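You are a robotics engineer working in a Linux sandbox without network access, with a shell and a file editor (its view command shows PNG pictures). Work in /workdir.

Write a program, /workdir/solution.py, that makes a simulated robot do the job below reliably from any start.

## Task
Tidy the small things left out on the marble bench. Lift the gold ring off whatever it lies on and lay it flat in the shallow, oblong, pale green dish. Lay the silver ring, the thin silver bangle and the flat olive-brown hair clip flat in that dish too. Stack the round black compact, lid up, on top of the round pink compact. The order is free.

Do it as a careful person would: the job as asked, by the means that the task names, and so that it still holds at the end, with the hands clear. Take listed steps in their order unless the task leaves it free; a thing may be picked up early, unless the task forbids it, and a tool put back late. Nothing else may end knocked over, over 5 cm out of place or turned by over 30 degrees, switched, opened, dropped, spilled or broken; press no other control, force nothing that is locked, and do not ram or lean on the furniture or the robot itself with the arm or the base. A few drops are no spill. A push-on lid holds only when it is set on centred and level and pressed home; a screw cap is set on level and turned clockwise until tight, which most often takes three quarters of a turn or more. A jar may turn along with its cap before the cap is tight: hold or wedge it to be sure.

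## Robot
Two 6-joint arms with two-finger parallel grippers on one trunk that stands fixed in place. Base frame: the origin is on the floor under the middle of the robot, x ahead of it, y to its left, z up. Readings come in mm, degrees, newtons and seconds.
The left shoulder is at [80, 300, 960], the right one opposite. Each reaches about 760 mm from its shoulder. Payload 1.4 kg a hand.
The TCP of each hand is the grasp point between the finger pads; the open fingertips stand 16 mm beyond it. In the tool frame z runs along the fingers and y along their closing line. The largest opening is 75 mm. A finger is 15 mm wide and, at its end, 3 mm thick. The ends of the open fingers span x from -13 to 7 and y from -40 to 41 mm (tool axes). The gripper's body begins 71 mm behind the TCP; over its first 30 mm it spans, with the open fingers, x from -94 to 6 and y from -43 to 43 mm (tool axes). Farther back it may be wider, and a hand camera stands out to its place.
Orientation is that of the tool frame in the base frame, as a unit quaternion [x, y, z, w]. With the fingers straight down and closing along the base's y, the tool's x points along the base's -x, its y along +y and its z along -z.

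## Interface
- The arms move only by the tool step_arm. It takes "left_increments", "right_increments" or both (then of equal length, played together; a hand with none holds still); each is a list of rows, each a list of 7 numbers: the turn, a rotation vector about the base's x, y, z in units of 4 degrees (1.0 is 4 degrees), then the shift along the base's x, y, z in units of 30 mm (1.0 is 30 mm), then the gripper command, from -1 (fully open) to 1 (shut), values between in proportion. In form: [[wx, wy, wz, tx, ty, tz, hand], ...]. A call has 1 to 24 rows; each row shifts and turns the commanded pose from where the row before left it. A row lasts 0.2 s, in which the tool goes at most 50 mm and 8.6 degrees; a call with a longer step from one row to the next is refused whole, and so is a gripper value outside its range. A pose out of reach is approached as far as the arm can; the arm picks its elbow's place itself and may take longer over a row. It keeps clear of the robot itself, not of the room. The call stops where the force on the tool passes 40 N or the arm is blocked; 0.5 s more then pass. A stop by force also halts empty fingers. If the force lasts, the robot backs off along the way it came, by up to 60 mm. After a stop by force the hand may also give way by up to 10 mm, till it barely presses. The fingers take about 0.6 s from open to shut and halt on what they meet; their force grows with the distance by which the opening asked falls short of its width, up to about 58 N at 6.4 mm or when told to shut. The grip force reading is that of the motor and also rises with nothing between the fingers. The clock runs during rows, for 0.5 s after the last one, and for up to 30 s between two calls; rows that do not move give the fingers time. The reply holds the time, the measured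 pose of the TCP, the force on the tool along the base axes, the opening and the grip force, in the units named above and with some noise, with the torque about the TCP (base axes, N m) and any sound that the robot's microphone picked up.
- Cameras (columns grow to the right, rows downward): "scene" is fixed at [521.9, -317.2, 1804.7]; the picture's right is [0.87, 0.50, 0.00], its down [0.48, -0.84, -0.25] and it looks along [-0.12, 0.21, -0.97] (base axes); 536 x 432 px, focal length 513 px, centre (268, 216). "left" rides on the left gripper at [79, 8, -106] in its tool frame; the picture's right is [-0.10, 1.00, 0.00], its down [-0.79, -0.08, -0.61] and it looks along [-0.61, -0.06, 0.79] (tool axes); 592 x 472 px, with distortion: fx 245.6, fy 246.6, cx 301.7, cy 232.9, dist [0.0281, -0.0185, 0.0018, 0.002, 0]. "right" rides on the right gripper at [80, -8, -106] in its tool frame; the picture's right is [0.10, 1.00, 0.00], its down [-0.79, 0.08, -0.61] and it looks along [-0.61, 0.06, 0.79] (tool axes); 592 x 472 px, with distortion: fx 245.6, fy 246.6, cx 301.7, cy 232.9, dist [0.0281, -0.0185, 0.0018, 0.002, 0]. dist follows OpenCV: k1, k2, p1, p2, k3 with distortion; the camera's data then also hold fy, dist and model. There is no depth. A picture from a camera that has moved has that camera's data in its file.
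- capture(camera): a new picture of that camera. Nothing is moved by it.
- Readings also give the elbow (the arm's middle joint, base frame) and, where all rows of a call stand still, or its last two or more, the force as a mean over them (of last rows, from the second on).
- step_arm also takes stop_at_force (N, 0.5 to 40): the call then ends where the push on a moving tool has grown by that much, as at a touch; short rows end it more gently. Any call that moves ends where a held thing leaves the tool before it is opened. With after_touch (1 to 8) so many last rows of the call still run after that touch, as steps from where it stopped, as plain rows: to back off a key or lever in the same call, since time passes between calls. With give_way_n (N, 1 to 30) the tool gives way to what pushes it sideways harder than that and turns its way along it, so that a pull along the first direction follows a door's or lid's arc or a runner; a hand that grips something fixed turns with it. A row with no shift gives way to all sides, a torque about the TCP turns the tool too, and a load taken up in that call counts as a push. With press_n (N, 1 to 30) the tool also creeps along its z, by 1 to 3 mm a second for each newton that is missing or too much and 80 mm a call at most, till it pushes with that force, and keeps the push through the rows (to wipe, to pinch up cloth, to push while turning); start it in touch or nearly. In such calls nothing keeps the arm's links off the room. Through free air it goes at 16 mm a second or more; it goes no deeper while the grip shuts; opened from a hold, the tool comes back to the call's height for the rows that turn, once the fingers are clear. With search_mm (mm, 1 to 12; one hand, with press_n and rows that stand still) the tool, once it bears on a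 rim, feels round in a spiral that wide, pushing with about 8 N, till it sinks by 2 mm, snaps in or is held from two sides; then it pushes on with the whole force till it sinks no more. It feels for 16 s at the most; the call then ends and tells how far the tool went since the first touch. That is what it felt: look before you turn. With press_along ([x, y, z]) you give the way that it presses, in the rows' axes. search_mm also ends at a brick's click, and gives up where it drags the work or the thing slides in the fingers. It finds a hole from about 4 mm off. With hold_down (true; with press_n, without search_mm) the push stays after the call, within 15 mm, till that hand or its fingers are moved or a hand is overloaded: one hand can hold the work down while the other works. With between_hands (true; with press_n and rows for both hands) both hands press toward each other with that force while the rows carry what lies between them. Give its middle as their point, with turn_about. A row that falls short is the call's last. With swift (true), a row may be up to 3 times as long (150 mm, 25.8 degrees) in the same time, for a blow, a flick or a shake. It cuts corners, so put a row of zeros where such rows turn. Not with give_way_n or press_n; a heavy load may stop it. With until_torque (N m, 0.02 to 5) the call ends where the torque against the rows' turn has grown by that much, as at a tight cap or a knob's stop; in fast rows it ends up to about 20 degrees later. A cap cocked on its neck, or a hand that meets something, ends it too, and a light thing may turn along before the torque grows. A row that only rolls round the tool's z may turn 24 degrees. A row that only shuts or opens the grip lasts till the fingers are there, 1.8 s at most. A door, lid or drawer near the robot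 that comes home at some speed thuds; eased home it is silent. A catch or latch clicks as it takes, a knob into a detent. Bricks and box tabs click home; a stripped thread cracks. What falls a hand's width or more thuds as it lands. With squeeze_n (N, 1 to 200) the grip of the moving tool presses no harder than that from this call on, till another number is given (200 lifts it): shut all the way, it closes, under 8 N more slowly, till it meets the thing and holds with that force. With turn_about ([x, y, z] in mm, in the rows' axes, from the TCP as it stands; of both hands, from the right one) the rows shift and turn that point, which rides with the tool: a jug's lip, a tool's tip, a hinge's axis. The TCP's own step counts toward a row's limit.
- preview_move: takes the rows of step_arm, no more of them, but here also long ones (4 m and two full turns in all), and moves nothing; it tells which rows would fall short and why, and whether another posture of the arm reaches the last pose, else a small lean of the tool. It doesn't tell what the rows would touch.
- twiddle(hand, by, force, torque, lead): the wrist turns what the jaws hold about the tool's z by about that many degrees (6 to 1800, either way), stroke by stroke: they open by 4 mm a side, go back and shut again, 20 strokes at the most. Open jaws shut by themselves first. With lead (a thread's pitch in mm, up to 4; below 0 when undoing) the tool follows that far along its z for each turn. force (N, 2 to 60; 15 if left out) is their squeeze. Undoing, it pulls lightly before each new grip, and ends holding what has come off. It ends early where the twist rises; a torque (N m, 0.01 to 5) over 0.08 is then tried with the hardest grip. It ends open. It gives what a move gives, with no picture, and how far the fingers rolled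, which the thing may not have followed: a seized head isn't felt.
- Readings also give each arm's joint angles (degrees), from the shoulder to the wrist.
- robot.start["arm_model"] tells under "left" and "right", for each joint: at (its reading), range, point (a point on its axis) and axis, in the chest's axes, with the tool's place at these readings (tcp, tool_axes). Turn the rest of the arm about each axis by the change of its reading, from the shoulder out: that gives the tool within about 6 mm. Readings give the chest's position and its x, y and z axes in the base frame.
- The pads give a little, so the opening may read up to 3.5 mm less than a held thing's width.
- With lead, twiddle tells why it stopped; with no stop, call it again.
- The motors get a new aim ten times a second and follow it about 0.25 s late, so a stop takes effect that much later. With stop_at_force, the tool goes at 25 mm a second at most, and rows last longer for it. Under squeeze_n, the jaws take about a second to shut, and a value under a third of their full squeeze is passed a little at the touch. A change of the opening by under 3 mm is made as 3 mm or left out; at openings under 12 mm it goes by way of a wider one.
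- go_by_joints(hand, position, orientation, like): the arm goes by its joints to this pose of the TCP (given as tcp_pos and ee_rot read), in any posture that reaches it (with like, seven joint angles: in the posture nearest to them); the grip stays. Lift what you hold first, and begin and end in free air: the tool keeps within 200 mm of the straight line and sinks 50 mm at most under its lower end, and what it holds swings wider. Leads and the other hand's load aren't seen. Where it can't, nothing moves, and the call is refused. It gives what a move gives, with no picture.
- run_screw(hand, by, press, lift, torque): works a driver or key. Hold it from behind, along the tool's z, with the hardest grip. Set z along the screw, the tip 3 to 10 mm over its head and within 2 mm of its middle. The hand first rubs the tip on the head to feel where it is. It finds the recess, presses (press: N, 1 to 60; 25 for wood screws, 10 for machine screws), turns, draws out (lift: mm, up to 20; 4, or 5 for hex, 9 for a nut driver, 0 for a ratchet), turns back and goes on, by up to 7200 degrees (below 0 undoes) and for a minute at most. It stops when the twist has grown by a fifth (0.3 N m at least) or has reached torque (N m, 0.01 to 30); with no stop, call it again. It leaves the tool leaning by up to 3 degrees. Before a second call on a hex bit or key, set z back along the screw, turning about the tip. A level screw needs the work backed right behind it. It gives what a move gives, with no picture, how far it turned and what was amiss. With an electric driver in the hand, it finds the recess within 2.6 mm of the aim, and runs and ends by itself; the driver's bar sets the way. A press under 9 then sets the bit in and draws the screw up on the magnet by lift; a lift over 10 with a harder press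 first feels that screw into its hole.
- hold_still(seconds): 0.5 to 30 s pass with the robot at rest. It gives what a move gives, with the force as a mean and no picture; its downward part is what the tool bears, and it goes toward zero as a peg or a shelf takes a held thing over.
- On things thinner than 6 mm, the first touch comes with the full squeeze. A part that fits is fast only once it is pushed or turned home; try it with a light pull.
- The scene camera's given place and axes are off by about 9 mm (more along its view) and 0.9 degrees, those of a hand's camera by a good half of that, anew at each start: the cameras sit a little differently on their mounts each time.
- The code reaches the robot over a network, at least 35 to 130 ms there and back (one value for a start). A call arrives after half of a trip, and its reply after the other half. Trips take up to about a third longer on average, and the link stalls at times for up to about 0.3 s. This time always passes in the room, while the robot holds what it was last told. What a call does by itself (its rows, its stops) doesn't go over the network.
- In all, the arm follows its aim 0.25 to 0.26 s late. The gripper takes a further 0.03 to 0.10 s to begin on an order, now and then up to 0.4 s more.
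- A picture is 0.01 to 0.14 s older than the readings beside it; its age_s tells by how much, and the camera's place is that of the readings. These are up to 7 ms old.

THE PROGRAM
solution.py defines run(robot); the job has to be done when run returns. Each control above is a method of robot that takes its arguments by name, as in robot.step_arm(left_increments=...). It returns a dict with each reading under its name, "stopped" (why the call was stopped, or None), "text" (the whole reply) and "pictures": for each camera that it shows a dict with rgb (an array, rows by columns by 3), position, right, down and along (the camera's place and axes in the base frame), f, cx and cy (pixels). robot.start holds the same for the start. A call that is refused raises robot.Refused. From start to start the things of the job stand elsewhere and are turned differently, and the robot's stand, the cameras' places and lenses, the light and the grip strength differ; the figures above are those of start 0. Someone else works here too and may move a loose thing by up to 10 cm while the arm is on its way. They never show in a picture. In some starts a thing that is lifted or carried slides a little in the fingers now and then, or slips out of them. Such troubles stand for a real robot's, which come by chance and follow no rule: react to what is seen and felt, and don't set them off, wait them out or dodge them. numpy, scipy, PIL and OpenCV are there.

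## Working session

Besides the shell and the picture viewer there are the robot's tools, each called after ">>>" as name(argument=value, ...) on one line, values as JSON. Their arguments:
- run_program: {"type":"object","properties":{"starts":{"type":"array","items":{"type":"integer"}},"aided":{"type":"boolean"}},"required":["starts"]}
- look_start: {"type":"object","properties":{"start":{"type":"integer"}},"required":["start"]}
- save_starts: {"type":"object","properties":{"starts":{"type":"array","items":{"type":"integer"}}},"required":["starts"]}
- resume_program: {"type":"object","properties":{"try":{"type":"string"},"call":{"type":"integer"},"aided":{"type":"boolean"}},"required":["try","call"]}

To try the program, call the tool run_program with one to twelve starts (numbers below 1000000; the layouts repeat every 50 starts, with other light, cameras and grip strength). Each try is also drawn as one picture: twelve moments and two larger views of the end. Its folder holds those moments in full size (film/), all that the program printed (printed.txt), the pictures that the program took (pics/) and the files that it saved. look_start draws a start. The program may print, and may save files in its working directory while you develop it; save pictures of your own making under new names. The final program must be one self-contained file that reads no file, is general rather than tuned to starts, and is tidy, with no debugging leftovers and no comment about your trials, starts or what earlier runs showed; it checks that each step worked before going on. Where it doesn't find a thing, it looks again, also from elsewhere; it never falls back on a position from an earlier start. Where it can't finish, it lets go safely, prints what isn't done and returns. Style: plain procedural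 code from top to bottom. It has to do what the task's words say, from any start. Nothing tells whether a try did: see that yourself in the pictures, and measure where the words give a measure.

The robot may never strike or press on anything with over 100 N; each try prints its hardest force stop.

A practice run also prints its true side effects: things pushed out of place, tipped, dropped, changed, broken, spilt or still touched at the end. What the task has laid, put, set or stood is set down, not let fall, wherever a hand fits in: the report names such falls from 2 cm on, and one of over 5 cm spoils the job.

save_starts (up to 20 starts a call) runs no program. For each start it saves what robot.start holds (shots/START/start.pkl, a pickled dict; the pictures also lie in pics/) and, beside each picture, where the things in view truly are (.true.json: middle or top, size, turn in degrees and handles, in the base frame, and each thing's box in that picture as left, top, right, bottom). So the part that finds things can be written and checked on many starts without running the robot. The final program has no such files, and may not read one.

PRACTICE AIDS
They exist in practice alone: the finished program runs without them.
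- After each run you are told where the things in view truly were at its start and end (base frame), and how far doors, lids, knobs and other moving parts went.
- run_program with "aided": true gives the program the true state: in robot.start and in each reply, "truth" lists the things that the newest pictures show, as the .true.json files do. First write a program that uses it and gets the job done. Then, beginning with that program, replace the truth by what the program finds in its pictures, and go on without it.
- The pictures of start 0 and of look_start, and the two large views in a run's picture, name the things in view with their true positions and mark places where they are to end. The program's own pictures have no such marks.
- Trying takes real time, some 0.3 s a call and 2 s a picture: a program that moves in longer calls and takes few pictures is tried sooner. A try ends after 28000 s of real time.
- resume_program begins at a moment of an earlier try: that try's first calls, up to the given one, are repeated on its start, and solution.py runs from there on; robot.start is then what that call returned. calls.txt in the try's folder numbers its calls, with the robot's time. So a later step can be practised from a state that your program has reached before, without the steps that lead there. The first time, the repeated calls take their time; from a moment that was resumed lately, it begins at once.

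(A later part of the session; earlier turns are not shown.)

```bash
cd /workdir && sed -n 620,1130p dev/core.py
```

```text
def without(view, name, pose):
    """The view, leaving out what a thing at this pose covers: for the dish, all but its opening."""
    rim, foot, normals, up, tall = (part[0] for part in silhouette(view, name, pose[None]))
    pixels, covered = project(view, rim), np.zeros(view.free.shape, np.uint8)
    if pixels.min() < -900:
        return view
    cv2.fillConvexPoly(covered, cv2.convexHull(pixels.round().astype(np.int32)), 1)
    if name == "dish":
        opening = project(view, foot - normals * (THINGS[name]["wall"] - 0.5) + up * tall[:, None])
        cv2.fillConvexPoly(covered, cv2.convexHull(opening.round().astype(np.int32)), 0)
    return SimpleNamespace(**{**vars(view), "free": view.free * (1 - cv2.dilate(covered, disc(2)))})


def seen_well(view, points):
    """Which points are in the picture, and neither far off nor seen at a flat angle."""
    offsets = view.place - points
    near = length(offsets) < np.minimum(2.9 * offsets[..., 2], 380 if view.close else np.inf)
    return near & (sample(view.free, project(view, points)) > 0.99)


def edge_scores(view, name, poses, gap, softness=1.0):
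    """How well a thing's outline fits the picture at each pose, from -1 to 1."""
    thing, scores = THINGS[name], []
    image = view.tones @ np.float32(thing["mix"])

    def step(inner, outer):
        return np.tanh((sample(image, inner) - sample(image, outer)) / (thing["contrast"] * softness))

    for part in np.array_split(poses, 1 + len(poses) // 4000):
        rim, foot, normals, up, tall = silhouette(view, name, part)
        pixels = project(view, rim)
        along = project(view, rim + np.cross(up, normals)) - pixels
        inward = unit(along[..., ::-1] * [1, -1]) * gap
        score = step(pixels + inward, pixels - inward)
        if name == "bangle":
            # Its wall shows as a dark band, which on the near side ends at a bright bevel.
            near_side = dot(normals, view.place - foot)[..., None] > 0
            bevel = up * 5.8 - normals if view.close else up * 9 - normals * 2.2
            hole = project(view, foot + np.where(near_side, bevel, -normals * 3))
            thin, middle = length(hole - pixels)[..., None] < 2 * gap, (hole + pixels) / 2
            outer = step(np.where(thin, middle, pixels + inward), pixels - inward)
            inner = step(np.where(thin, middle, hole - inward), hole + inward)
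            score = 0.6 * np.minimum(outer, inner) + 0.2 * (outer + inner)
        elif is_ring(name) and not view.close:
            # From afar it is a dark circle with glints; edges that cross the circle count against it.
            band, across = project(view, foot - normals * 1.2 + up * 3.3), inward[..., ::-1] * [1, -1]
            outer, inner = step(band, band - 1.3 * inward), step(band, band + 1.8 * inward)
            score = (np.maximum(outer, -0.5 * outer) + 0.5 * np.abs(inner)
                     - 1.15 * np.abs(step(pixels + across, pixels - across)))
        elif name == "silver":
            mouth = project(view, foot - normals * 2.3 + up * tall[..., None])
            score = (score + step(mouth + inward, mouth - inward)) / 2
        shown = sample(view.free, pixels - 2 * inward) * sample(view.free, pixels + inward) > 0.99
        scores.append((score * shown).sum(1) / np.maximum(shown.sum(1), 0.6 * shown.shape[1]))
    return np.concatenate(scores)


def refine(view, name, pose, reach):
    """The best-fitting pose within reach of this one, and its score."""
    for step in (reach / 4, reach / 12, reach / 36):
        shifts = np.arange(-4, 5) * step
        turns = [0] if is_round(name) else shifts[::2] / THINGS[name]["half"][0]
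        poses = pose + combinations(shifts, shifts, [0], turns, [0], [0], [0])
        pose = poses[edge_scores(view, name, poses, 1.6 if step > 1 else 1.2, 2.5).argmax()]
    return pose, edge_scores(view, name, pose[None], 1.8)[0]


def slide_clip(view, gains, pose, reach):
    """Draw the clip at a pose, and slide it by up to reach pixels to where it covers the most gain."""
    corners = CLIP_CORNERS @ (turn([pose[6], 0, 0]) @ turn([0, 0.19 * (pose[6] == np.pi), 0])).T
    pixels = project(view, pose[:3] + (corners - UP * corners[..., 2].min()) @ axes_of(pose).T)
    origin = np.floor(pixels.min((0, 1))) - 1
    size = np.minimum(pixels.max((0, 1)) - origin + 2, 300).astype(int)
    drawing = np.zeros(3 * size[::-1], np.uint8)
    for part in (pixels - origin) * 3 + 1:
        cv2.fillConvexPoly(drawing, cv2.convexHull((part * 16).astype(np.int32)), 255, shift=4)
    window = cv2.warpAffine(gains, np.c_[np.eye(2), reach - origin], size + 2 * reach)
    covered = cv2.matchTemplate(window, cv2.resize(drawing, size, interpolation=cv2.INTER_AREA) / np.float32(255),
                                cv2.TM_CCORR)
    _, gain, _, place = cv2.minMaxLoc(covered)
    per_mm = project(view, pose[:3] + np.eye(3)[:2]) - project(view, pose[:3])
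    return pose + np.r_[(np.array(place) - reach) @ np.linalg.pinv(per_mm), np.zeros(5)], gain


def match_clip(world, view, start):
    """The pose near this one at which the clip's parts fit a hand picture best, and its score.
    The clip may stand on an edge or lie on its back; the latter counts as flat."""
    scale = view.focal[0] / length(view.place - start[:3])
    image = view.tones @ np.float32(THINGS["clip"]["mix"])
    slopes = np.array(np.gradient(blur(image, 0.8)))
    down, right = slopes / np.sqrt((slopes ** 2).sum(0) + 0.08 ** 2)
    raised = np.tanh((image - blur(image, 12 * scale)) / 0.15 - 1)
    gains = np.float32((0.07 * raised / scale - np.gradient(down, axis=0) - np.gradient(right, axis=1)) * view.free)
    fits = []
    for flip, roll in combinations([0, np.pi], [0, np.pi / 2, -np.pi / 2, np.pi]):
        pose = np.r_[start[:3], start[3] + flip, start[4:6], roll]
        for reach, turns in ((12, np.arange(-3, 4) * 0.1), (4, np.arange(-2, 3) * 0.04), (2, np.arange(-1, 2) * 0.02)):
            tries = pose + combinations([0], [0], [0], turns, [0], [0], [0])
            if reach < 12:
                tries = settle(world, "clip", tries * [1, 1, 1, 1, 0, 0, 1])
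            pose, gain = max((slide_clip(view, gains, pose, int(reach * scale) + 1) for pose in tries),
                             key=lambda fit: fit[1])
        fits.append((np.r_[pose[:6], roll * (roll != np.pi)], gain * (0.93 if roll else 1)))
    pose, gain = max(fits, key=lambda fit: fit[1])
    rim = body_pixels(view, "clip", pose, [1])
    return pose, gain / (cv2.arcLength(np.float32(rim), True) * max(sample(view.free, rim).mean(), 0.6) + 1)


def colour_share(view, pixels, kinds):
    """The share of these pixels that have one of these colours; hidden ones do not count."""
    shown = sample(view.free, pixels) > 0.99
    found = colours(sample(view.tones, pixels[shown]))
    return np.any([found[kind] for kind in kinds], 0).mean() if shown.sum() > 3 else 1.0


def body_pixels(view, name, pose, sizes):
    """Pixels on a thing's outline, shrunk to each of these shares of its size."""
    rim = project(view, silhouette(view, name, pose[None])[0][0])
    return np.vstack([rim.mean(0) + (rim - rim.mean(0)) * size for size in sizes])


def likeness(view, name, pose):
    """From 0 to 1: how much of what lies within the thing's outline has its colour."""
    body = body_pixels(view, name, pose, (0.96,) if name == "bangle" else (0.85, 0.6))
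    share = colour_share(view, body, [name] if name != "bangle" else ["silver"])
    if name == "gold":
        share = 2 * share if view.close else max(2 * share, colour_share(view, body, ["pink"]))
    elif name == "clip":
        share = min(3 * share, colour_share(view, body, ["clip", "black"]))
    elif name == "dish":
        share *= 1.4
    return np.clip((share - 0.25) / 0.5, 0, 1)


def stands_free(world, view, name, pose):
    """From 0 to 1: how much of what lies round the thing's outline is a surface that it may lie on."""
    rim, _, normals, _, _ = silhouette(view, name, pose[None])
    around = np.vstack([rim[0] + normals[0] * 5, rim[0] + normals[0] * 11])
    around = around[from_edge(world.chart, around) > 5]
    for other in set(JOBS) & set(world.at) - {name}:
        around = around[gap_to(other, world.at[other], around) > 6]
    share = colour_share(view, project(view, around), {"shade", "dish", "pink"} - {name})
    return np.clip((share - 0.55) / 0.35, 0, 1)


def roundness(view, name, pose):
    """From 0 to 1: how far the edges on a thing's outline run along it rather than across it."""
    rim, _, normals, up, _ = silhouette(view, name, pose[None])
    pixels = project(view, rim)
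    along = unit(project(view, rim + np.cross(up, normals)) - pixels) * 1.8
    over, beside = (np.abs(sample(view.tones, pixels + step) - sample(view.tones, pixels - step))[..., 0]
                    for step in (along[..., ::-1] * [1, -1], along))
    return (over / (over + beside + 0.03)).mean()


def sheen(view, name, pose):
    """From 0 to 1: how clearly a ring shows its own metal, which sets it apart from the clip and the dish."""
    tones = sample(view.tones, body_pixels(view, name, pose, (0.8, 0.65, 0.5, 0.35, 0.2)))
    _, red, yellow = np.percentile(tones, 88, axis=0)
    return np.clip((yellow - 0.58) / 0.15 if name == "gold" else (red + 0.14) / 0.08, 0, 1)


def sight_gap(world, view, others, spots):
    """How far the line of sight to each spot keeps from these other things."""
    gap = np.full(len(spots), 99.0)
    for other in set(others) & set(world.at):
        pose = world.at[other]
        taller = pose[2] + np.mean(THINGS[other]["tall"]) - spots[:, 2:]
        for share in (0, 0.5, 1):
            points = spots + (view.place - spots) * share * taller / (view.place[2] - spots[:, 2:])
            gap = np.where(taller[:, 0] > 1, np.minimum(gap, gap_to(other, pose, points)), gap)
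    return gap


def in_plain_view(world, view, name, poses, anywhere):
    """Which of these poses of a thing would not be hidden by, or mixed up with, the other things."""
    others = set(THINGS) - {name}
    untouched = anywhere and not world.moved[name] and name not in world.awry
    if is_ring(name) and (untouched or not view.close):
        return sight_gap(world, view, others, poses[:, :3]) > 9
    if is_ring(name) or name == "clip":
        return sight_gap(world, view, others - {"dish", "bangle"}, poses[:, :3]) > (3 if anywhere else -3)
    return sight_gap(world, view, ["black"] * (name == "bangle"), poses[:, :3]) > -15


def trust(world, view, name, pose, anywhere):
    """From 0 to 1: how far all but its outline speaks for a thing's having this pose."""
    share = likeness(view, name, pose) * (stands_free(world, view, name, pose) if anywhere else 1)
    if is_ring(name) and view.close:
        gap = sight_gap(world, view, set(THINGS) - {name}, pose[None, :3])[0]
        wanted = np.interp(gap, (6, 12), (0.66, 0.52))
        share *= np.clip(1 + (roundness(view, name, pose) - wanted + 0.08 * (not anywhere)) / 0.08, 0, 1)
        if not is_flat(pose) or BENCH + DISH_FLOOR + 1 < pose[2] < BENCH + 17:
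            share *= sheen(view, name, pose)
    return share * (1 if is_flat(pose) else 0.95)


def best_fit(world, view, name, spots, turns, anywhere):
    """The pose at or near these spots and turns at which a thing fits the picture best, and its score."""
    poses = np.vstack([flat_poses(spots, yaw) for yaw in ([0.0] if is_round(name) else turns)])
    if len(poses) and name in JOBS and (name in world.awry or not anywhere):
        poses = settle(world, name, poses)
    poses = poses[in_plain_view(world, view, name, poses, anywhere)]
    best, best_score = None, 0.15
    if not len(poses):
        return best, best_score
    gap = max(1.5, 0.6 * search_step(name) * view.focal[0] / length(spots.mean(0) - view.place))
    scores = edge_scores(view, name, poses, gap)
    for _ in range(3 if not anywhere else 40 if is_ring(name) else 8):
        if scores.max() < 0.5 * best_score:
            break
        pose = poses[scores.argmax()]
        scores[length(poses[:, :2] - pose[:2]) < max(THINGS[name]["half"][1], 10)] = -1
        if name == "clip" and view.close:
            fits = [match_clip(world, view, pose)]
        else:
            flips = [] if likeness(view, name, pose) < 0.2 else [0, np.pi] if name == "clip" else [0]
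            fits = [refine(view, name, pose + [0, 0, 0, flip, 0, 0, 0], 4.0) for flip in flips]
        for fitted, score in fits:
            score *= trust(world, view, name, fitted, anywhere)
            if score > best_score:
                best, best_score = fitted, score
    return best, best_score


def search_step(name):
    return 2.0 if name in JOBS[:4] else 3.0


def likely_spots(world, view, name):
    """The places in a view that are within reach and where a thing may lie, by the colours there."""
    step = search_step(name)
    spots = combinations(np.arange(250, 830, step), np.arange(-600, 600, step), [BENCH])
    from_arm = np.hypot(spots[:, 0] - 60, np.abs(spots[:, 1]) - 300)
    spots = spots[(from_edge(world.chart, spots) > 5) & (from_arm < 720) & seen_well(view, spots)]
    spots[:, 2] = surface(world, name, spots)
    pixels = project(view, spots + UP * np.mean(THINGS[name]["tall"]) * 0.7)
    likely = sample(cv2.erode(view.free, disc(10), borderValue=0), pixels) > 0.5
    if name in ("dish", "pink", "black", "clip"):
        own = colours(view.tones)[name].astype(np.float32)
        likely &= sample(blur(own, 1.5 if name == "clip" else 7), pixels) > (0.3 if name in ("dish", "clip") else 0.6)
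    if name in world.awry or name not in ("dish", "pink", "black"):
        likely &= on_map(world.chart, world.chart.bulk, spots) < 0.5
    if name == "gold" and name not in world.last_seen and not view.close:
        likely &= spots[:, 2] > BENCH       # to begin with, it lies on something
    for other, place in world.beyond_reach + ([] if view.close else world.mistaken):
        likely &= (length(spots[:, :2] - place) > 15) | (other != name)
    return spots[likely]


def steadied(world, pose):
    """The median of this sight of the dish and of the last few that agree with it."""
    world.dish_sights = [earlier for earlier in world.dish_sights[-6:]
                         if length(earlier[:2] - pose[:2]) < 11 and abs(earlier[3] - pose[3]) < 0.1] + [pose]
    return np.median(world.dish_sights, 0)


def find(world, view, name, near=None, reach=12.0):
    """The pose of a thing in a view, near a given pose or anywhere on the bench, or None.
    A search all over a hand picture asks for a better fit, the more so if the thing already has a place."""
    if name in ("pink", "dish") and "black" in world.at:
        view = without(view, "black", world.at["black"])
    if near is None:
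        spots, turns = likely_spots(world, view, name), np.radians(np.arange(0, 180, 9))
    else:
        shifts = np.arange(-reach, reach + 0.1, search_step(name))
        spots = combinations(near[0] + shifts, near[1] + shifts, [BENCH])
        turns = near[3] + np.radians(np.arange(-18, 19, 6))
        if name in JOBS[:4] and is_flat(near) and "dish" in world.at and outside("dish", world.at["dish"], near) < -8:
            view = without(view, "dish", world.at["dish"])
    pose, score = best_fit(world, view, name, spots, turns, near is None)
    strictness = 1 if near is not None or not view.close else 2.1 if name in world.at else 1.6
    if score < (0.25 if name == "bangle" else 0.4) * strictness:
        return None
    if view.close:
        world.confirmed.add(name)
    return steadied(world, pose) if name == "dish" and view.close else pose


def spot(world, view, name, reach=12.0):
    """Look for a thing near where it was last seen, and note where it is. True if it is there."""
    pose = find(world, view, name, world.at[name], reach)
    if pose is not None:
        world.at[name] = pose
    return pose is not None


def forget(world, name):
    """Give up the place of a thing. A place that only the scene picture gave is not believed again."""
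    if name in world.confirmed:
        world.confirmed.remove(name)
        world.last_seen[name] = world.at.pop(name)
        if not is_ring(name):
            world.awry.add(name)
    elif name in world.at:
        world.mistaken.append((name, world.at[name][:2]))
        world.last_seen.setdefault(name, world.at.pop(name))


def may_be_covered(world, name):
    """Whether the black compact may lie over this thing and hide it."""
    black = world.at.get("black", world.last_seen.get("black"))
    return name == "pink" and black is not None and black[2] > BENCH + 6 and outside(name, world.at[name], black) < 30


def is_gone(world, view, name):
    """Whether a view shows the thing's place without the thing. If it is there, its pose is updated."""
    in_view = seen_well(view, outline(name, world.at[name][None])[0]).mean() > 0.6
    return in_view and not spot(world, view, name) and not may_be_covered(world, name)


def review(world, view, names):
    """Check these things in a view. One that is not in its place, or not yet confirmed there,
    is sought all over the view."""
    for name in [name for name in THINGS if name in names]:
        if name in world.confirmed:
            if not is_gone(world, view, name):
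                continue
            forget(world, name)
        pose = find(world, view, name)
        if pose is not None:
            world.at[name] = pose
            mark_clutter(world)
        elif name in world.at and is_gone(world, view, name):
            forget(world, name)


def mark_clutter(world):
    """Map the things on the bench that are none of the job's: the room up to them, and the bulky ones."""
    chart = world.chart
    for name, pose in world.at.items():
        chart.occupied &= outside(name, pose, chart.points) > 14
    clutter = cv2.morphologyEx(chart.occupied.astype(np.uint8), cv2.MORPH_OPEN, disc(4))
    chart.room = cv2.distanceTransform(1 - clutter, cv2.DIST_L2, 5).clip(max=200) * np.float32(CELL)
    chart.bulk = cv2.dilate(cv2.morphologyEx(clutter, cv2.MORPH_OPEN, disc(11)), disc(6)).astype(np.float32)


def missing(world):
    return [name for name in THINGS if name not in world.at]


# ---------------------------------------------------------------- moving

def send(world, arm, shifts, spins, **options):
    """Play these steps of the arm's aim. False if they were cut short."""
    grip = np.full(len(shifts), 1 - 2 * arm.opening / FULL_OPENING)
    arm.parked = False
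    for rows in np.array_split(np.c_[np.degrees(spins) / 4, shifts / 30, grip], 1 + (len(grip) - 1) // 24):
        reply = world.robot.step_arm(**{arm.name + "_increments": rows.tolist()}, **options)
        world.read.update(reply)
        if reply["stopped"] or "out of reach" in reply["text"]:
            arm.aim, arm.lead = read_pose(world.read, arm.name)[0], np.zeros(6)
            return False
    arm.aim = arm.aim + shifts.sum(0)
    return True


def set_opening(world, arm, opening, **options):
    arm.opening = float(np.clip(opening, 0, FULL_OPENING))
    send(world, arm, np.zeros((1, 3)), np.zeros((1, 3)), **options)


def drive(world, arm, tcp, axes, step):
    """Bring the readings to this pose along a straight line, easing in and out. Each joint's aim
    leads it by its play, and a nearly straight elbow sets a slower pace. False if cut short."""
    start, start_axes = read_pose(world.read, arm.name)
    shift, spin = tcp - start, turn_of(axes @ start_axes.T)

    def angles_at(shares):
        return posture(arm, start + shares[:, None] * shift, turn(shares[:, None] * spin) @ start_axes).angles

    marks = np.linspace(0, 1, 61)
    bends = np.degrees(angles_at(marks)[:, 2])
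    even = max(length(shift) / step, length(spin) / 0.1, 0.1) / 60
    rows = np.r_[0, np.cumsum(np.maximum(even, np.abs(np.diff(bends)) / np.interp(bends[1:], *ELBOW_PACE)))]
    count = int(np.ceil(rows[-1]))
    eased = np.r_[0, np.cumsum(np.convolve(np.ones(count), np.ones(min(count + 1, 3))))]
    shares = np.interp(eased / eased[-1], rows / rows[-1], marks)
    angles, leads = angles_at(shares), [arm.lead]
    for change in np.diff(angles, axis=0):
        leads.append(np.clip(leads[-1] + PLAY * change / PLAY_ONSET, -PLAY, PLAY))
    aims, aim_axes = poses_at(arm, angles + leads)
    pressed = arm.aim - aims[0]
    aims -= shares[:, None] * (pressed - np.clip(pressed, -12, 12))
    arm.lead = leads[-1]
    return send(world, arm, np.diff(aims, axis=0), turn_of(aim_axes[1:] @ aim_axes[:-1].transpose(0, 2, 1)))


def hand_now(world, arm):
    return as_true(arm, *read_pose(world.read, arm.name))


def go(world, arm, tips, axes, step=3.0, spare=0.0):
    """Move the fingertips there, or short of there by what it takes to keep some reach to spare."""
    tcp, read_axes = as_read(arm, tips, axes)
    pose = posture(arm, tcp, read_axes)
    return drive(world, arm, tcp - pose.out * 1.1 * max(0.0, spare - pose.spare), read_axes, step)


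def line_up(world, arm, tips, axes, tolerance):
    """Steer till the fingertips are within a tolerance along the closing line, and near otherwise."""
    for _ in range(5):
        miss = tips - hand_now(world, arm)[0]
        if abs(dot(miss, axes[:, 1])) < tolerance and length(miss[:2]) < 3 and -7 < miss[2] < 3:
            return
        go(world, arm, tips, axes)


def touch_down(world, arm, tips, axes, beyond):
    """Lower the hand till it rests lightly on something, but at most so far beyond tips.
    Gives by how much it stays above them."""
    height, pressed = hand_now(world, arm)[0][2], 0.0
    for _ in range(14):
        above = height - tips[2]
        step = np.clip(0.55 * above, min(above + beyond, 3.5), 9)
        if above + beyond < 1 or not go(world, arm, np.array([*tips[:2], height - step]), axes):
            break
        sunk = height - hand_now(world, arm)[0][2]
        height, pressed = height - sunk, pressed + step - sunk if sunk < 0.5 * step else 0.0
        if pressed > (2.5 if above - sunk < 2.5 else 5 if above - sunk < 5 else 10):
            send(world, arm, UP[None] * min(pressed, 12), np.zeros((1, 3)))
            break
    return hand_now(world, arm)[0][2] - tips[2]


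def rise(world, arm, height):
    """Lift the fingertips to a height over the bench: straight up till they are clear, then also inward."""
    for level_height, step, spare in ((min(height, CARRY + 18), 7.0, 0.0), (height, 15.0, 30.0)):
        tips, axes = hand_now(world, arm)
        if tips[2] < BENCH + level_height - 6:
            go(world, arm, np.array([*tips[:2], BENCH + level_height]), axes, step, spare)


def park(world, arm):
    """Swing the arm out to its side, where it hides nothing from the scene camera."""
    if not arm.parked:
        rise(world, arm, 90)
        heading = SIDES[arm.name] * 1.0
        arm.opening = FULL_OPENING
        tcp = np.array([*(arm.base + 230 * level(heading))[:2], BENCH + 150])
        arm.parked = drive(world, arm, tcp, tool_axes(heading, 0.35), 28.0)


def heading_to(arm, points):
    return np.arctan2(points[..., 1] - arm.base[1], points[..., 0] - arm.base[0])


def route(world, arm, start, end, keep_off=()):
    """Points along a way between two places, bent toward the robot where other things stand close by."""
    inward = -level(heading_to(arm, (start + end) / 2))
    shares = np.linspace(0, 1, 21)
    bulges = np.arange(0, 0.3 * length(end - start) + 1, 15.0)
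    bends = np.multiply.outer(bulges, 1 - np.abs(2 * shares - 1))
    ways = start + shares[:, None] * (end - start) + bends[..., None] * inward
    costs = (np.maximum(0, 65 - on_map(world.chart, world.chart.room, ways))
             + 3 * np.maximum(0, 30 - from_edge(world.chart, ways)))
    for name in set(keep_off) & set(world.at):
        costs += 0.5 * np.maximum(0, 35 - outside(name, world.at[name], ways))
    return ways[(costs.mean(1) + 0.03 * bulges).argmin()]


def follow(world, arm, way, axes, step, spare=0.0):
    """Move the fingertips along a way, turning the hand to these axes meanwhile. False if cut short."""
    start_axes = hand_now(world, arm)[1]
    legs = [(way[-1], axes)]
    if length(way[10] - (way[0] + way[-1]) / 2) > 1 or (spare == 0 and length(way[-1] - way[0]) > 120):
        legs.insert(0, (way[10], turn(turn_of(axes @ start_axes.T) / 2) @ start_axes))
    for tips, leg_axes in legs:
        fit_errors(arm, *as_read(arm, tips, leg_axes))
        if not go(world, arm, tips, leg_axes, step, spare):
            return False
    return True


def hover(world, arm, place, heading, lean, up):
    """Bring the empty hand to a height above a place, standing back the more the higher that is."""
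    for other in world.arms.values():
        if other is not arm:
            park(world, other)
    tips = place + UP * up - level(heading_to(arm, place)) * 0.35 * (up - 24)
    rise(world, arm, TRAVEL)
    way = route(world, arm, hand_now(world, arm)[0], tips)
    follow(world, arm, np.linspace(way[0], tips, 21) if arm.parked else way, tool_axes(heading, lean), 28.0, 30.0)


def look_at(world, arm, point, up):
    """Take a hand picture of a place on the bench from a height. The first such pictures also
    serve to measure the fingertips, each time anew from all that there are by then."""
    point = np.array([*point[:2], BENCH])
    arm.opening = FULL_OPENING
    lean = np.interp(length((point - arm.base)[:2]), (480, 660), (0.3, 0.6))
    hover(world, arm, point, heading_to(arm, point), lean, up)
    view, opening = look(world, arm), world.read[arm.name + "_gripper_width"]
    if len(arm.open_views) < 8 and opening > FULL_OPENING - 1.5:
        arm.open_views.append(view)
        tips = measure_fingertips(arm, arm.open_views, opening) if len(arm.sightings) >= 2 else None
        if tips is not None:
            arm.tips, arm.calibrated = tips, True
    return view


def look_over(world, point, up):
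    """Take a picture of a place with the hand that is best placed for it."""
    usable = [arm for arm in world.arms.values() if arm.calibrated]
    return look_at(world, min(usable, key=lambda arm: length(point[:2] - arm.base[:2]) + 60 * arm.parked), point, up)


# ---------------------------------------------------------------- getting to know the bench

def survey(world):
    """With both arms out of the way, seek the missing things in the scene picture.
```

```bash
cd /workdir && sed -n 1129,1685p dev/core.py
```

```text
def survey(world):
    """With both arms out of the way, seek the missing things in the scene picture.
    The first such picture also makes the map."""
    for arm in world.arms.values():
        park(world, arm)
    view = view_of(world.robot.capture(camera="scene")["pictures"]["scene"])
    if world.chart is None:
        world.chart = make_map(view)
        mark_clutter(world)
    else:
        balance(view, world.chart.points[world.chart.bare > 0][::9])
    review(world, view, missing(world))


def place_on_bench(world, inward, y):
    return np.array([np.polyval(world.chart.edge, y) + inward, y, BENCH])


def calibrate(world, arm):
    """Look at the bench from a few places, to learn where the fingertips and the camera really are."""
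    for inward, y in ((130, 270), (100, 90), (170, 180), (80, 330), (190, 40), (90, 200), (60, 130)):
        view = look_at(world, arm, place_on_bench(world, inward, y * SIDES[arm.name]), 130)
        if len(arm.sightings) >= 2:
            review(world, view, THINGS)
        if arm.calibrated:
            return


def seek(world, name):
    """Look for a missing thing: round where it was last, then in the scene picture, then all over.
    A ring is taken to lie awry only once no flat one has been found."""
    if name in world.last_seen:
        view = look_over(world, world.last_seen[name], 125)
        review(world, view, [name])
        review(world, view, {"dish", "pink"} - {name})
    if name not in world.at:
        survey(world)
    for inward, y in ((200, 90), (110, 210), (130, 400), (80, -30), (200, -110), (110, -230), (130, -400)):
        if name not in world.at:
            review(world, look_over(world, place_on_bench(world, inward, y), 145), missing(world))
    if name not in world.at and is_ring(name):
        world.awry.add(name)


# ---------------------------------------------------------------- planning

def ahead_of_tips(lean):
    """How far ahead of the fingertips' lowest corner a thing is best gripped."""
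    return np.interp(lean, (0, 0.8), (4.5, 1.0))


def clearance(world, name, points):
    """For each set of points, the least distance to the bench's things other than the named one."""
    gap = np.maximum(on_map(world.chart, world.chart.room, points), (points[..., 2] - BENCH - 30) / 12)
    for other, pose in world.at.items():
        if other != name:
            above = points[..., 2] - top_of(other, pose)
            beside = gap_to(other, pose, points)
            carries = (other in ("pink", "black")) & (np.abs(points[..., 2].min(-1, keepdims=True) - pose[2] - 18) < 1)
            gap = np.minimum(gap, np.where(carries, 99, np.maximum(beside, above)))
    return gap.min(-1)


def crowding(gap, wanted=6.0):
    return 1.5 * np.maximum(0, wanted - gap) + 6 * np.maximum(0, 2 - gap)


def finger_room(world, move, tips, axes, opening):
    """For each pose of the hand, how far the fingers keep from other things while they close on the thing."""
    sections = [(back, opening) for back in (0, 7, 14, 27, 45, 68)] + [(back, move.width) for back in (0, 14)]
    body = np.array([corner for side in (-1, 1) for section in sections for corner in finger_section(*section, side)])
    return clearance(world, move.name, tips[..., None, :] + body @ np.swapaxes(axes, -1, -2))


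def stance_costs(world, move, middles, headings, lean, opening):
    """The cost of having the fingers round a thing at each of these places and headings."""
    arm, axes = move.arm, tool_axes(headings, lean)
    tips = middles - level(headings) * (ahead_of_tips(lean) + move.inset)
    costs = strain(arm, *as_read(arm, np.c_[tips[:, :2], np.maximum(tips[:, 2] + 16, BENCH + CARRY)], axes))
    good = np.isfinite(costs)
    if good.any():
        camera = tips[good, None] - (axes[good] @ arm.tips)[:, None] - 8 * level(headings[good])[:, None]
        camera_gap = np.minimum(clearance(world, move.name, camera), camera[:, 0, 2] - BENCH) - 14
        costs[good] += (crowding(finger_room(world, move, tips[good], axes[good], opening)) + crowding(camera_gap)
                        + 1.6 * np.abs(wrapped(headings - heading_to(arm, tips)))[good] ** 2)
    return costs


def room_in_dish(world, name, poses):
    """How far a thing at these poses keeps within the flat floor of the dish."""
    u, v = in_frame_of(world.at["dish"], outline(name, poses)[0])
    return np.minimum(DISH_ROOM[0] - np.abs(u), DISH_ROOM[1] - np.abs(v)).min(-1)


def room_from(world, others, name, poses):
    """How far a thing at these poses keeps from those of the others that are to be moved."""
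    points, gap = outline(name, poses)[0], np.full(len(poses), 99.0)
    for other in set(JOBS) & set(others) - {name}:
        if name == "bangle" and is_ring(other):
            gap = np.minimum(gap, np.abs(length(poses[:, :2] - world.at[other][:2]) - 32) - 12.5)
        else:
            gap = np.minimum(gap, gap_to(other, world.at[other], points).min(-1))
    return gap


def goal_of(name):
    return "pink" if name == "black" else "dish"


def is_done(world, name):
    if name not in world.at or goal_of(name) not in world.at or not is_flat(world.at[name]):
        return False
    pose = world.at[name]
    if name == "black":
        return length(pose[:2] - world.at["pink"][:2]) < 7
    return (pose[2] < BENCH + DISH_FLOOR + 2 and room_in_dish(world, name, pose[None])[0] > -5
            and room_from(world, laid_before(world, name), name, pose[None])[0] > -2)


def destinations(world, move):
    """Poses at which a thing may be set down, the hand's heading for each, and their costs."""
    arm, name, goal = move.arm, move.name, world.at[goal_of(move.name)]
    if move.relay_to is not None:
        middles = combinations(np.arange(330, 640, 12.0), np.arange(-220, 221, 12.0), [BENCH])
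        middles = middles[from_edge(world.chart, middles) > THINGS[name]["half"][0] + 25]
    elif name == "black":
        middles = goal[None, :3] + UP * THINGS["pink"]["tall"][0]
    else:
        shifts = combinations(np.arange(-54, 55, 3.0), np.arange(-30, 31, 3.0), [DISH_FLOOR])
        middles = goal[:3] + shifts @ turn(UP * goal[3]).T
    swings = np.radians([-30, 0, 30] if move.relay_to is not None else [-60, -45, -30, -18, -9, 0, 9, 18, 30, 45, 60])
    headings = (heading_to(arm, middles)[:, None] + swings).ravel()
    poses = flat_poses(np.repeat(middles, len(swings), 0), headings + move.twist)
    if move.relay_to is not None:
        gap = np.min([clearance(world, name, outline(name, poses)[0])]
                     + [outside(other, world.at[other], poses) for other in ("dish", "pink") if other in world.at], 0)
        far = np.maximum(0, length(poses[:, :2] - move.relay_to.base[:2]) - 450)
        costs = np.where(gap > 8, crowding(gap, 18) + 0.08 * far, np.inf)
        if name == "clip" and not move.topple:
            costs += 6 * np.sin(poses[:, 3] - heading_to(move.relay_to, poses)) ** 2
    elif name == "black":
        costs = np.zeros(len(poses))
    else:
        within, apart = room_in_dish(world, name, poses), room_from(world, world.at, name, poses)
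        costs = np.where((within > 0.5) & (apart > 1.5), crowding(within, 4) / 2 + crowding(apart) / 2, np.inf)
        if is_ring(name):
            costs += 0.5 * np.maximum(0, 12 - apart) + 0.3 * np.maximum(0, 7 - within)
        else:
            other = "clip" if name == "bangle" else "bangle"
            if is_done(world, other):
                end = -np.sign(in_frame_of(goal, world.at[other])[0])
            else:
                end = np.sign(in_frame_of(goal, arm.base)[0])
            inner_end = (end * in_frame_of(goal, outline(name, poses)[0])[0]).min(-1)
            costs += 0.2 * (DISH_ROOM[0] - 2 * THINGS[name]["half"][1] - inner_end)
    usable = np.isfinite(costs)
    return poses[usable], headings[usable], costs[usable]


def choose_destination(world, move, places):
    """Note the best of these places in the move, and give its cost."""
    poses, headings, costs = places
    if not len(poses):
        return np.inf
    opening = min(move.width + 7, FULL_OPENING)
    costs = costs + stance_costs(world, move, poses[:, :3], headings, move.lean + move.topple, opening)
    move.place, move.place_heading = poses[costs.argmin()], headings[costs.argmin()]
    return costs.min()


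def grip_of(headings, width, twist=0.0, inset=0.0, topple=0.0, cost=0.0):
    """A way to grip a thing, at any of these headings. Twist is the thing's yaw from the heading, inset how far
    short of its middle it is held, and topple the change of lean that lays it over from its edge."""
    return SimpleNamespace(headings=headings, width=width, twist=twist, inset=inset, topple=topple, cost=cost,
                           opening=min(max(width, 12) + 13, FULL_OPENING), drag=None)


def grips(arm, name, pose):
    long, short = THINGS[name]["half"]
    if is_round(name):
        swings = np.radians(np.arange(-90, 91, 15 if is_flat(pose) else 5))
        return [grip_of(heading_to(arm, pose) + swings, 2 * short)]
    ways = []
    for twist in (0, np.pi):
        ways.append(grip_of(pose[3:4] - twist, 8.0 if pose[6] else 2 * short, twist, cost=25 * (pose[6] != 0)))
        if is_flat(pose):
            ways.append(grip_of(pose[3:4] - twist, 2 * short, twist, inset=16, cost=3))
    for twist in (-np.pi / 2, np.pi / 2):
        ways.append(grip_of(pose[3:4] - twist, 2 * long, twist, topple=0.8 * np.sin(pose[6]) * np.sin(twist), cost=6))
    return ways


def askew(pose, headings, width):
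    """How far below a leaning thing's middle the lower finger has to take it, at these headings."""
    return np.abs(level(headings + np.pi / 2)[..., :2] @ pose[4:6]) * width / 2


def missed(world, name):
    """The hand and heading of each grip that failed on a thing."""
    return [(hand, heading) for what, hand, heading in world.misses if what == name]


def plan_move(world, name, arms, relay_to=None):
    """The best way for one of these arms to take a thing to its goal, or to a free place on the bench
    where another is to take it on; or None. The hand leans alike at both ends, unless it topples the thing."""
    pose, best = world.at[name], SimpleNamespace(cost=np.inf)
    for arm in arms:
        fit_errors(arm, *as_read(arm, pose[:3] + UP * 30, tool_axes(heading_to(arm, pose), 0.5)))
        tried = np.array([heading for hand, heading in missed(world, name) if hand == arm.name])
        for grip in grips(arm, name, pose):
            places, lower = None, askew(pose, grip.headings, grip.width)
            for degrees in (22, 28, 33, 37, 40, 43, 46, 49, 52, 12, 2):
                move = SimpleNamespace(**vars(grip), name=name, arm=arm, lean=np.radians(degrees), relay_to=relay_to)
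                if not -0.06 < move.lean + move.topple < 0.92:
                    continue
                middles = pose[:3] - UP * lower[:, None]
                costs = stance_costs(world, move, middles, grip.headings, move.lean, grip.opening)
                costs += 2.5 * lower + 3 * (np.abs(wrapped(grip.headings[:, None] - tried)) < 0.2).sum(1)
                move.pick_cost, move.pick_heading = costs.min(), grip.headings[costs.argmin()]
                move.cost += move.pick_cost + 0.12 * abs(degrees - 22) + 0.6 * max(0, degrees - 43)
                if move.cost < best.cost:
                    places = places or destinations(world, move)
                    move.cost += choose_destination(world, move, places)
                    best = move if move.cost < best.cost else best
    return best if np.isfinite(best.cost) else None


def plan_drag(world, name, arms, most):
    """A short drag, with the shut fingers on or in a thing, clear of other things and toward the robot.
    None if it would cost more than the given most."""
    pose, best = world.at[name], None
    shifts = np.vstack([span * level(np.radians(np.arange(0, 360, 20))) for span in (12, 24)])
    ways = outline(name, pose[None])[0] + np.multiply.outer([0.25, 0.5, 0.75, 1], shifts)[:, :, None]
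    room = np.minimum(clearance(world, name, ways), from_edge(world.chart, ways).min(-1)).clip(max=20)
    far = np.min([length(pose[:3] + shifts - arm.base) for arm in arms], 0)
    shift = shifts[(room[-1] + room.min(0) - 0.15 * far).argmax()]
    offset = (24 * unit(shift) * (name in ("bangle", "black"))
              + UP * np.mean(THINGS[name]["tall"]) * (name in ("clip", "black")))
    for arm in arms:
        grip = grip_of(heading_to(arm, pose) + np.radians(np.arange(-60, 61, 10)), 0.0)
        for degrees in range(22, 59, 3):
            move = SimpleNamespace(**vars(grip), name=name, arm=arm, lean=np.radians(degrees))
            costs = sum(stance_costs(world, move, pose[:3] + offset + step, grip.headings, move.lean, 0.0)
                        for step in (0, shift))
            move.cost, move.pick_heading = costs.min() / 2 + 0.12 * degrees, grip.headings[costs.argmin()]
            move.opening, move.drag = FULL_OPENING, (offset, shift)
            if move.cost < most:
                best, most = move, move.cost
    return best


def plan_relay(world, name, arms, direct_cost):
    """A move to a place on the bench from which another grip, by either arm, does clearly better; or None."""
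    best, best_cost = None, direct_cost - 8
    for arm in arms:
        move = plan_move(world, name, arms, arm)
        if move is not None and move.cost < best_cost:
            onward = plan_move(SimpleNamespace(**{**vars(world), "at": {**world.at, name: move.place}}), name, [arm])
            if onward is not None and move.cost + onward.cost < best_cost:
                best, best_cost = move, move.cost + onward.cost
    return best


def plan(world, name):
    """The next move for a thing, or None. One that leans or stands on its edge is first laid flat on the bench,
    and one that is hemmed in or out of reach is first dragged."""
    arms, pose = [arm for arm in world.arms.values() if arm.calibrated], world.at[name]
    move = plan_move(world, name, arms) if is_flat(pose) else None
    if move is None or (move.cost > 16 and name not in world.relayed):
        move = plan_relay(world, name, arms, np.inf if move is None else move.cost) or move
    pick_cost = np.inf if move is None else move.pick_cost
    if pick_cost > (50 if overhang(name, pose) else 22) and world.dragged.count(name) < 3 and not is_done(world, name):
        return plan_drag(world, name, arms, min(pick_cost, 90)) or move
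    return move


# ---------------------------------------------------------------- picking and placing

def held_width(world, arm):
    """The width of what the fingers grip; zero if they are empty."""
    width, force = (world.read[arm.name + reading] for reading in ("_gripper_width", "_gripper_force"))
    return width if force > 3 and width > 2.5 else 0.0


def still_there(world, view, name, reach):
    """Look for a thing that is about to be gripped. If it is not seen, it has to be sought anew,
    unless such a search has already found it in this very place."""
    if spot(world, view, name, reach):
        return True
    if name in world.confirmed and length(world.unseen_at.get(name, np.inf) - world.at[name][:2]) < 6:
        return True
    world.unseen_at[name] = world.at[name][:2]
    forget(world, name)
    return False


def cross_sights(high_view, high_pose, low_view, low_pose):
    """A thing's pose from a steep and a shallow sight of it. A small error in its height shifts it
    far along the shallow line of sight, so that error is taken from where the two lines cross."""
    steep, shallow = ((pose[:2] - view.place[:2]) / (view.place[2] - pose[2])
                      for view, pose in ((high_view, high_pose), (low_view, low_pose)))
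    apart = shallow - steep
    higher = dot(apart, (low_pose - high_pose)[:2]) / (dot(apart, apart) + 0.36)
    return low_pose - np.r_[np.clip(higher, -1.5, 1.5) * shallow, np.zeros(5)]


def approach(world, move):
    """Bring the open hand close above the thing, checking on the way that it still lies as planned."""
    arm, name, planned = move.arm, move.name, world.at[move.name]
    rise(world, arm, TRAVEL)
    arm.opening = move.opening
    hover(world, arm, planned[:3], move.pick_heading, move.lean, TRAVEL)
    high_view = look(world, arm)
    if not still_there(world, high_view, name, 24.0):
        return False
    high_pose, change = world.at[name], world.at[name] - planned
    turned = wrapped(change[3] + change[6]) if move.topple else wrapped(2 * change[3]) / 2
    if length(change[:2]) > 8 or abs(turned) > 0.17 or length(change[4:6]) + abs(np.sin(change[6])) > 0.16:
        return False
    move.pick_heading += turned
    back, up = (16, 27) if name == "black" else (0, 21 + overhang(name, planned) / 2)
    go(world, arm, grip_point(world, move, back, up), tool_axes(move.pick_heading, move.lean), 12.0)
    low_view = look(world, arm)
    if not still_there(world, low_view, name, 8.0):
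        return False
    if is_ring(name):
        world.at[name] = cross_sights(high_view, high_pose, low_view, world.at[name])
    return True


def grip_point(world, move, back, up):
    """The fingertips' place for gripping the thing, drawn back and raised by so much."""
    pose, behind = world.at[move.name], ahead_of_tips(move.lean) + move.inset + back
    return pose[:3] - level(move.pick_heading) * behind + UP * (up - askew(pose, move.pick_heading, move.width))


def pick_up(world, move):
    """Grip the thing from just above it and lift it. False if the fingers do not hold it then."""
    arm, name, axes = move.arm, move.name, tool_axes(move.pick_heading, move.lean)
    move.origin, tolerance = world.at[name], min(1.5, 0.15 * (move.opening - move.width))
    move.overhang = overhang(name, move.origin)
    if name == "black":
        line_up(world, arm, grip_point(world, move, 16, 22), axes, tolerance)
        for back, up in ((16, 13), (11, 8), (5, 5), (0, 4)):
            go(world, arm, grip_point(world, move, back, up), axes)
        blocked = hand_now(world, arm)[0][2] > move.origin[2] + 10
    else:
        skid = 1.3 * (move.lean > 0.82 and move.origin[2] > BENCH + 16)     # fingers that lean far skid ahead on a lid
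        line_up(world, arm, grip_point(world, move, skid, 16), axes, tolerance)
        above = touch_down(world, arm, grip_point(world, move, skid, 0), axes, 2 if move.overhang else 12)
        blocked = above > 0.5 * np.mean(THINGS[name]["tall"]) + 2
    tips = hand_now(world, arm)[0]
    move.offset, move.sink = dot(move.origin[:3] - tips, level(move.pick_heading)), tips[2] - move.origin[2]
    if not blocked or missed(world, name):
        set_opening(world, arm, 0, squeeze_n=THINGS[name]["squeeze"])
        widest = move.width + (1.2 if is_flat(move.origin) else 4)
        if max(move.width - (7 if move.width < 30 else 10), 0) < held_width(world, arm) < widest:
            world.held, world.moved[name] = move, world.read["t"]
            rise(world, arm, max(CARRY, move.origin[2] - BENCH + 16) + move.sink + move.overhang)
            return True
        set_opening(world, arm, move.opening)
    world.misses.append((name, arm.name, move.pick_heading))
    world.unseen_at.pop(name, None)
    forget(world, name)
    rise(world, arm, TRAVEL)
    return False


def drag(world, move):
    """Rest the shut fingers on or in the thing, and draw it along with a light push."""
    arm, axes, (offset, shift) = move.arm, tool_axes(move.pick_heading, move.lean), move.drag
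    tips = grip_point(world, move, 0, 0) + offset
    set_opening(world, arm, 0, squeeze_n=10)
    line_up(world, arm, tips + UP * 14, axes, 1.0)
    above = touch_down(world, arm, tips, axes, 8)
    send(world, arm, -UP[None] * 7, np.zeros((1, 3)))
    go(world, arm, tips + UP * above + shift, axes)
    world.at[move.name] = world.at[move.name] + np.r_[shift, np.zeros(4)]
    world.dragged.append(move.name)
    rise(world, arm, TRAVEL)


def holding_point(move, place, axes, up):
    """The fingertips' place, with the hand along these axes, when the held thing is so high above a place."""
    return place[:3] + np.cross(UP, axes[:, 1]) * move.offset + UP * (move.sink + up)


def carry(world, move, place, axes):
    """Take the held thing to above a place, as low as clears what lies on the way. False if it slipped out."""
    arm, name = move.arm, move.name
    tips, start_axes = hand_now(world, arm)
    way = route(world, arm, tips, holding_point(move, place, axes, 0), ["dish"] * (name == "black"))
    tops = [top_of(other, pose) for other, pose in world.at.items()
            if other != name and outside(other, pose, way).min() < 45]
    way[:, 2] = max([BENCH + CARRY, *(top + 12 for top in tops)]) + move.sink + move.overhang
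    if tips[2] < way[0, 2] - 4 and held_width(world, arm):
        go(world, arm, way[0], start_axes, 7.0)
    arrived = held_width(world, arm) and follow(world, arm, way, axes, 14.0)
    if not arrived and held_width(world, arm):
        rise(world, arm, way[0, 2] - BENCH)
        go(world, arm, way[-1], axes, 7.0)
    world.at[name] = np.r_[hand_now(world, arm)[0] - holding_point(move, 0 * UP, axes, 0), place[3:]]
    return held_width(world, arm) > 0


def let_go(world, move):
    """Open the fingers a little and draw the hand up, clear of the thing."""
    arm = move.arm
    set_opening(world, arm, max(held_width(world, arm), move.width - 2, 10) + 9)
    world.held = None
    tips, axes = hand_now(world, arm)
    go(world, arm, tips + UP * 26 + np.cross(UP, axes[:, 1]) * (10 if move.name == "black" else 0), axes, 5.0)
    tips = hand_now(world, arm)[0]
    go(world, arm, tips + UP * 45 - level(heading_to(arm, tips)) * 20, axes, 12.0, 30.0)


def set_down(world, move, place, axes):
    """Lower the held thing onto a place and let it go there. False if it slipped out before."""
    arm = move.arm
    above = hand_now(world, arm)[0][2] - holding_point(move, place, axes, 0)[2]
    line_up(world, arm, holding_point(move, place, axes, np.clip(above - 4, 12, 26)), axes, 1.3)
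    touch_down(world, arm, holding_point(move, place, axes, 0), axes, 0)
    held = held_width(world, arm) > 0
    world.at[move.name] = np.r_[(hand_now(world, arm)[0] - holding_point(move, 0 * UP, axes, 0))[:2], place[2:]]
    if held:
        let_go(world, move)
    return held


def put_back(world, move):
    """Set the held thing down where it came from. False if it slipped out before."""
    axes = tool_axes(move.pick_heading, move.lean)
    return carry(world, move, move.origin, axes) and set_down(world, move, move.origin, axes)


def deliver(world, move):
    """Carry the held thing to its place, see that the goal is still there, and set the thing down.
    If the goal is gone, the thing is put back. False if it slipped out."""
    goal = goal_of(move.name)
    for _ in range(4):
        axes = tool_axes(move.place_heading, move.lean + move.topple)
        if not carry(world, move, move.place, axes):
            return False
        view, before = look(world, move.arm), world.at[goal]
        if move.relay_to is not None:
            world.relayed.add(move.name)
            return set_down(world, move, move.place, axes)
        if not spot(world, view, goal, 15.0):
            forget(world, goal)
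            review(world, view, [goal])
            if goal not in world.at:
                break
        shift = world.at[goal] - before
        if length(shift[:2]) < 6 and abs(np.sin(shift[3])) < 0.06:
            return set_down(world, move, np.r_[move.place[:2] + shift[:2], move.place[2:]], axes)
        if not np.isfinite(choose_destination(world, move, destinations(world, move))):
            break
    return put_back(world, move)


def shift_thing(world, move):
    """One attempt at a planned move, with a look at what came of it."""
    arm, name = move.arm, move.name
    if not approach(world, move):
        return
    if move.drag is not None:
        drag(world, move)
    elif not pick_up(world, move):
        return
    elif deliver(world, move):
        review(world, look(world, arm), [name, goal_of(name)])
    else:
        world.held = None
        world.fallen.add(name)
        forget(world, name)
        rise(world, arm, TRAVEL)


# ---------------------------------------------------------------- the job

def inspect(world):
    """Look closely at the dish, at the compacts and at what is left out, to see that all lies as thought."""
    for name in THINGS:
        if name in world.at and (name not in JOBS or not is_done(world, name)):
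            names = [name] + [job for job in JOBS if goal_of(job) == name and is_done(world, job)]
            review(world, look_over(world, world.at[name], 95), names)
            if name not in world.confirmed:
                forget(world, name)


def next_move(world, attempts):
    """The move for the first thing that is out of its place and can be moved now, or None.
    A thing that fell into its place is laid down anew, if that is easily done.
    What no arm can take is held to be a look-alike, so that the thing is sought elsewhere."""
    lids_bare = (world.moved["gold"] or is_done(world, "gold")) and all(
        pose[2] < BENCH + 16 for other, pose in world.at.items() if other != "black")
    for name in JOBS:
        done, fallen = is_done(world, name), name in world.fallen
        possible = {name, goal_of(name)} <= set(world.at) and (name != "black" or lids_bare)
        if possible and (fallen or not done) and attempts[name] + 2 * len(missed(world, name)) < 20:
            world.fallen.discard(name)
            move = plan(world, name)
            if move is not None and (move.cost < 25 or not done):
                attempts[name] += 1
                return move
            if move is None and not done and not world.moved[name]:
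                world.beyond_reach.append((name, world.at[name][:2]))
                forget(world, name)
    return None


def tidy(world):
    """Seek what is missing and move what is out of place, till a close look finds nothing more to do."""
    survey(world)
    for arm in world.arms.values():
        calibrate(world, arm)
    attempts, searches = dict.fromkeys(JOBS, 0), dict.fromkeys(THINGS, 0)
    inspected = False
    while any(arm.calibrated for arm in world.arms.values()):
        wanted = [name for name in missing(world) if searches[name] < 8]
        if wanted:
            seek(world, wanted[0])
            searches[wanted[0]] += 1 if wanted[0] in world.at else 3
            continue
        move = next_move(world, attempts)
        if move is not None:
            shift_thing(world, move)
        elif inspected and all(searches[name] >= 8 for name in missing(world)):
            return
        else:
            inspect(world)
        inspected = move is None


def run(robot):
    world = SimpleNamespace(
        robot=robot, read=dict(robot.start), arms={hand: describe_arm(robot.start, hand) for hand in SIDES},
        chart=None,                             # the map of the bench top
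        at={},                                  # each thing's pose, where that is known
        confirmed=set(),                        # things that a hand camera has seen at that pose
        dish_sights=[],                         # the poses at which a hand camera has lately seen the dish
        last_seen={}, unseen_at={},             # where things were before they were lost, and where they did not show
        mistaken=[], beyond_reach=[],           # places that the scene picture gave wrongly, and those of no use
        moved=dict.fromkeys(THINGS, 0.0),       # when each thing was last lifted
        held=None,                              # the move whose thing is in the hand
        awry=set(), fallen=set(),               # things that may lean on others, and things that slipped out
        misses=[], dragged=[], relayed=set())   # failed grips, drags, and things set down on the way
    try:
        tidy(world)
    except (robot.Refused, ValueError, cv2.error) as trouble:
        print("The work had to stop:", trouble)
        if world.held is not None:
            put_back(world, world.held)
    for arm in world.arms.values():
        park(world, arm)
    left = [THINGS[name]["label"] for name in JOBS if not is_done(world, name)]
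    print("Not done: " + ", ".join(left) if left else "All five things are in their places.")
```

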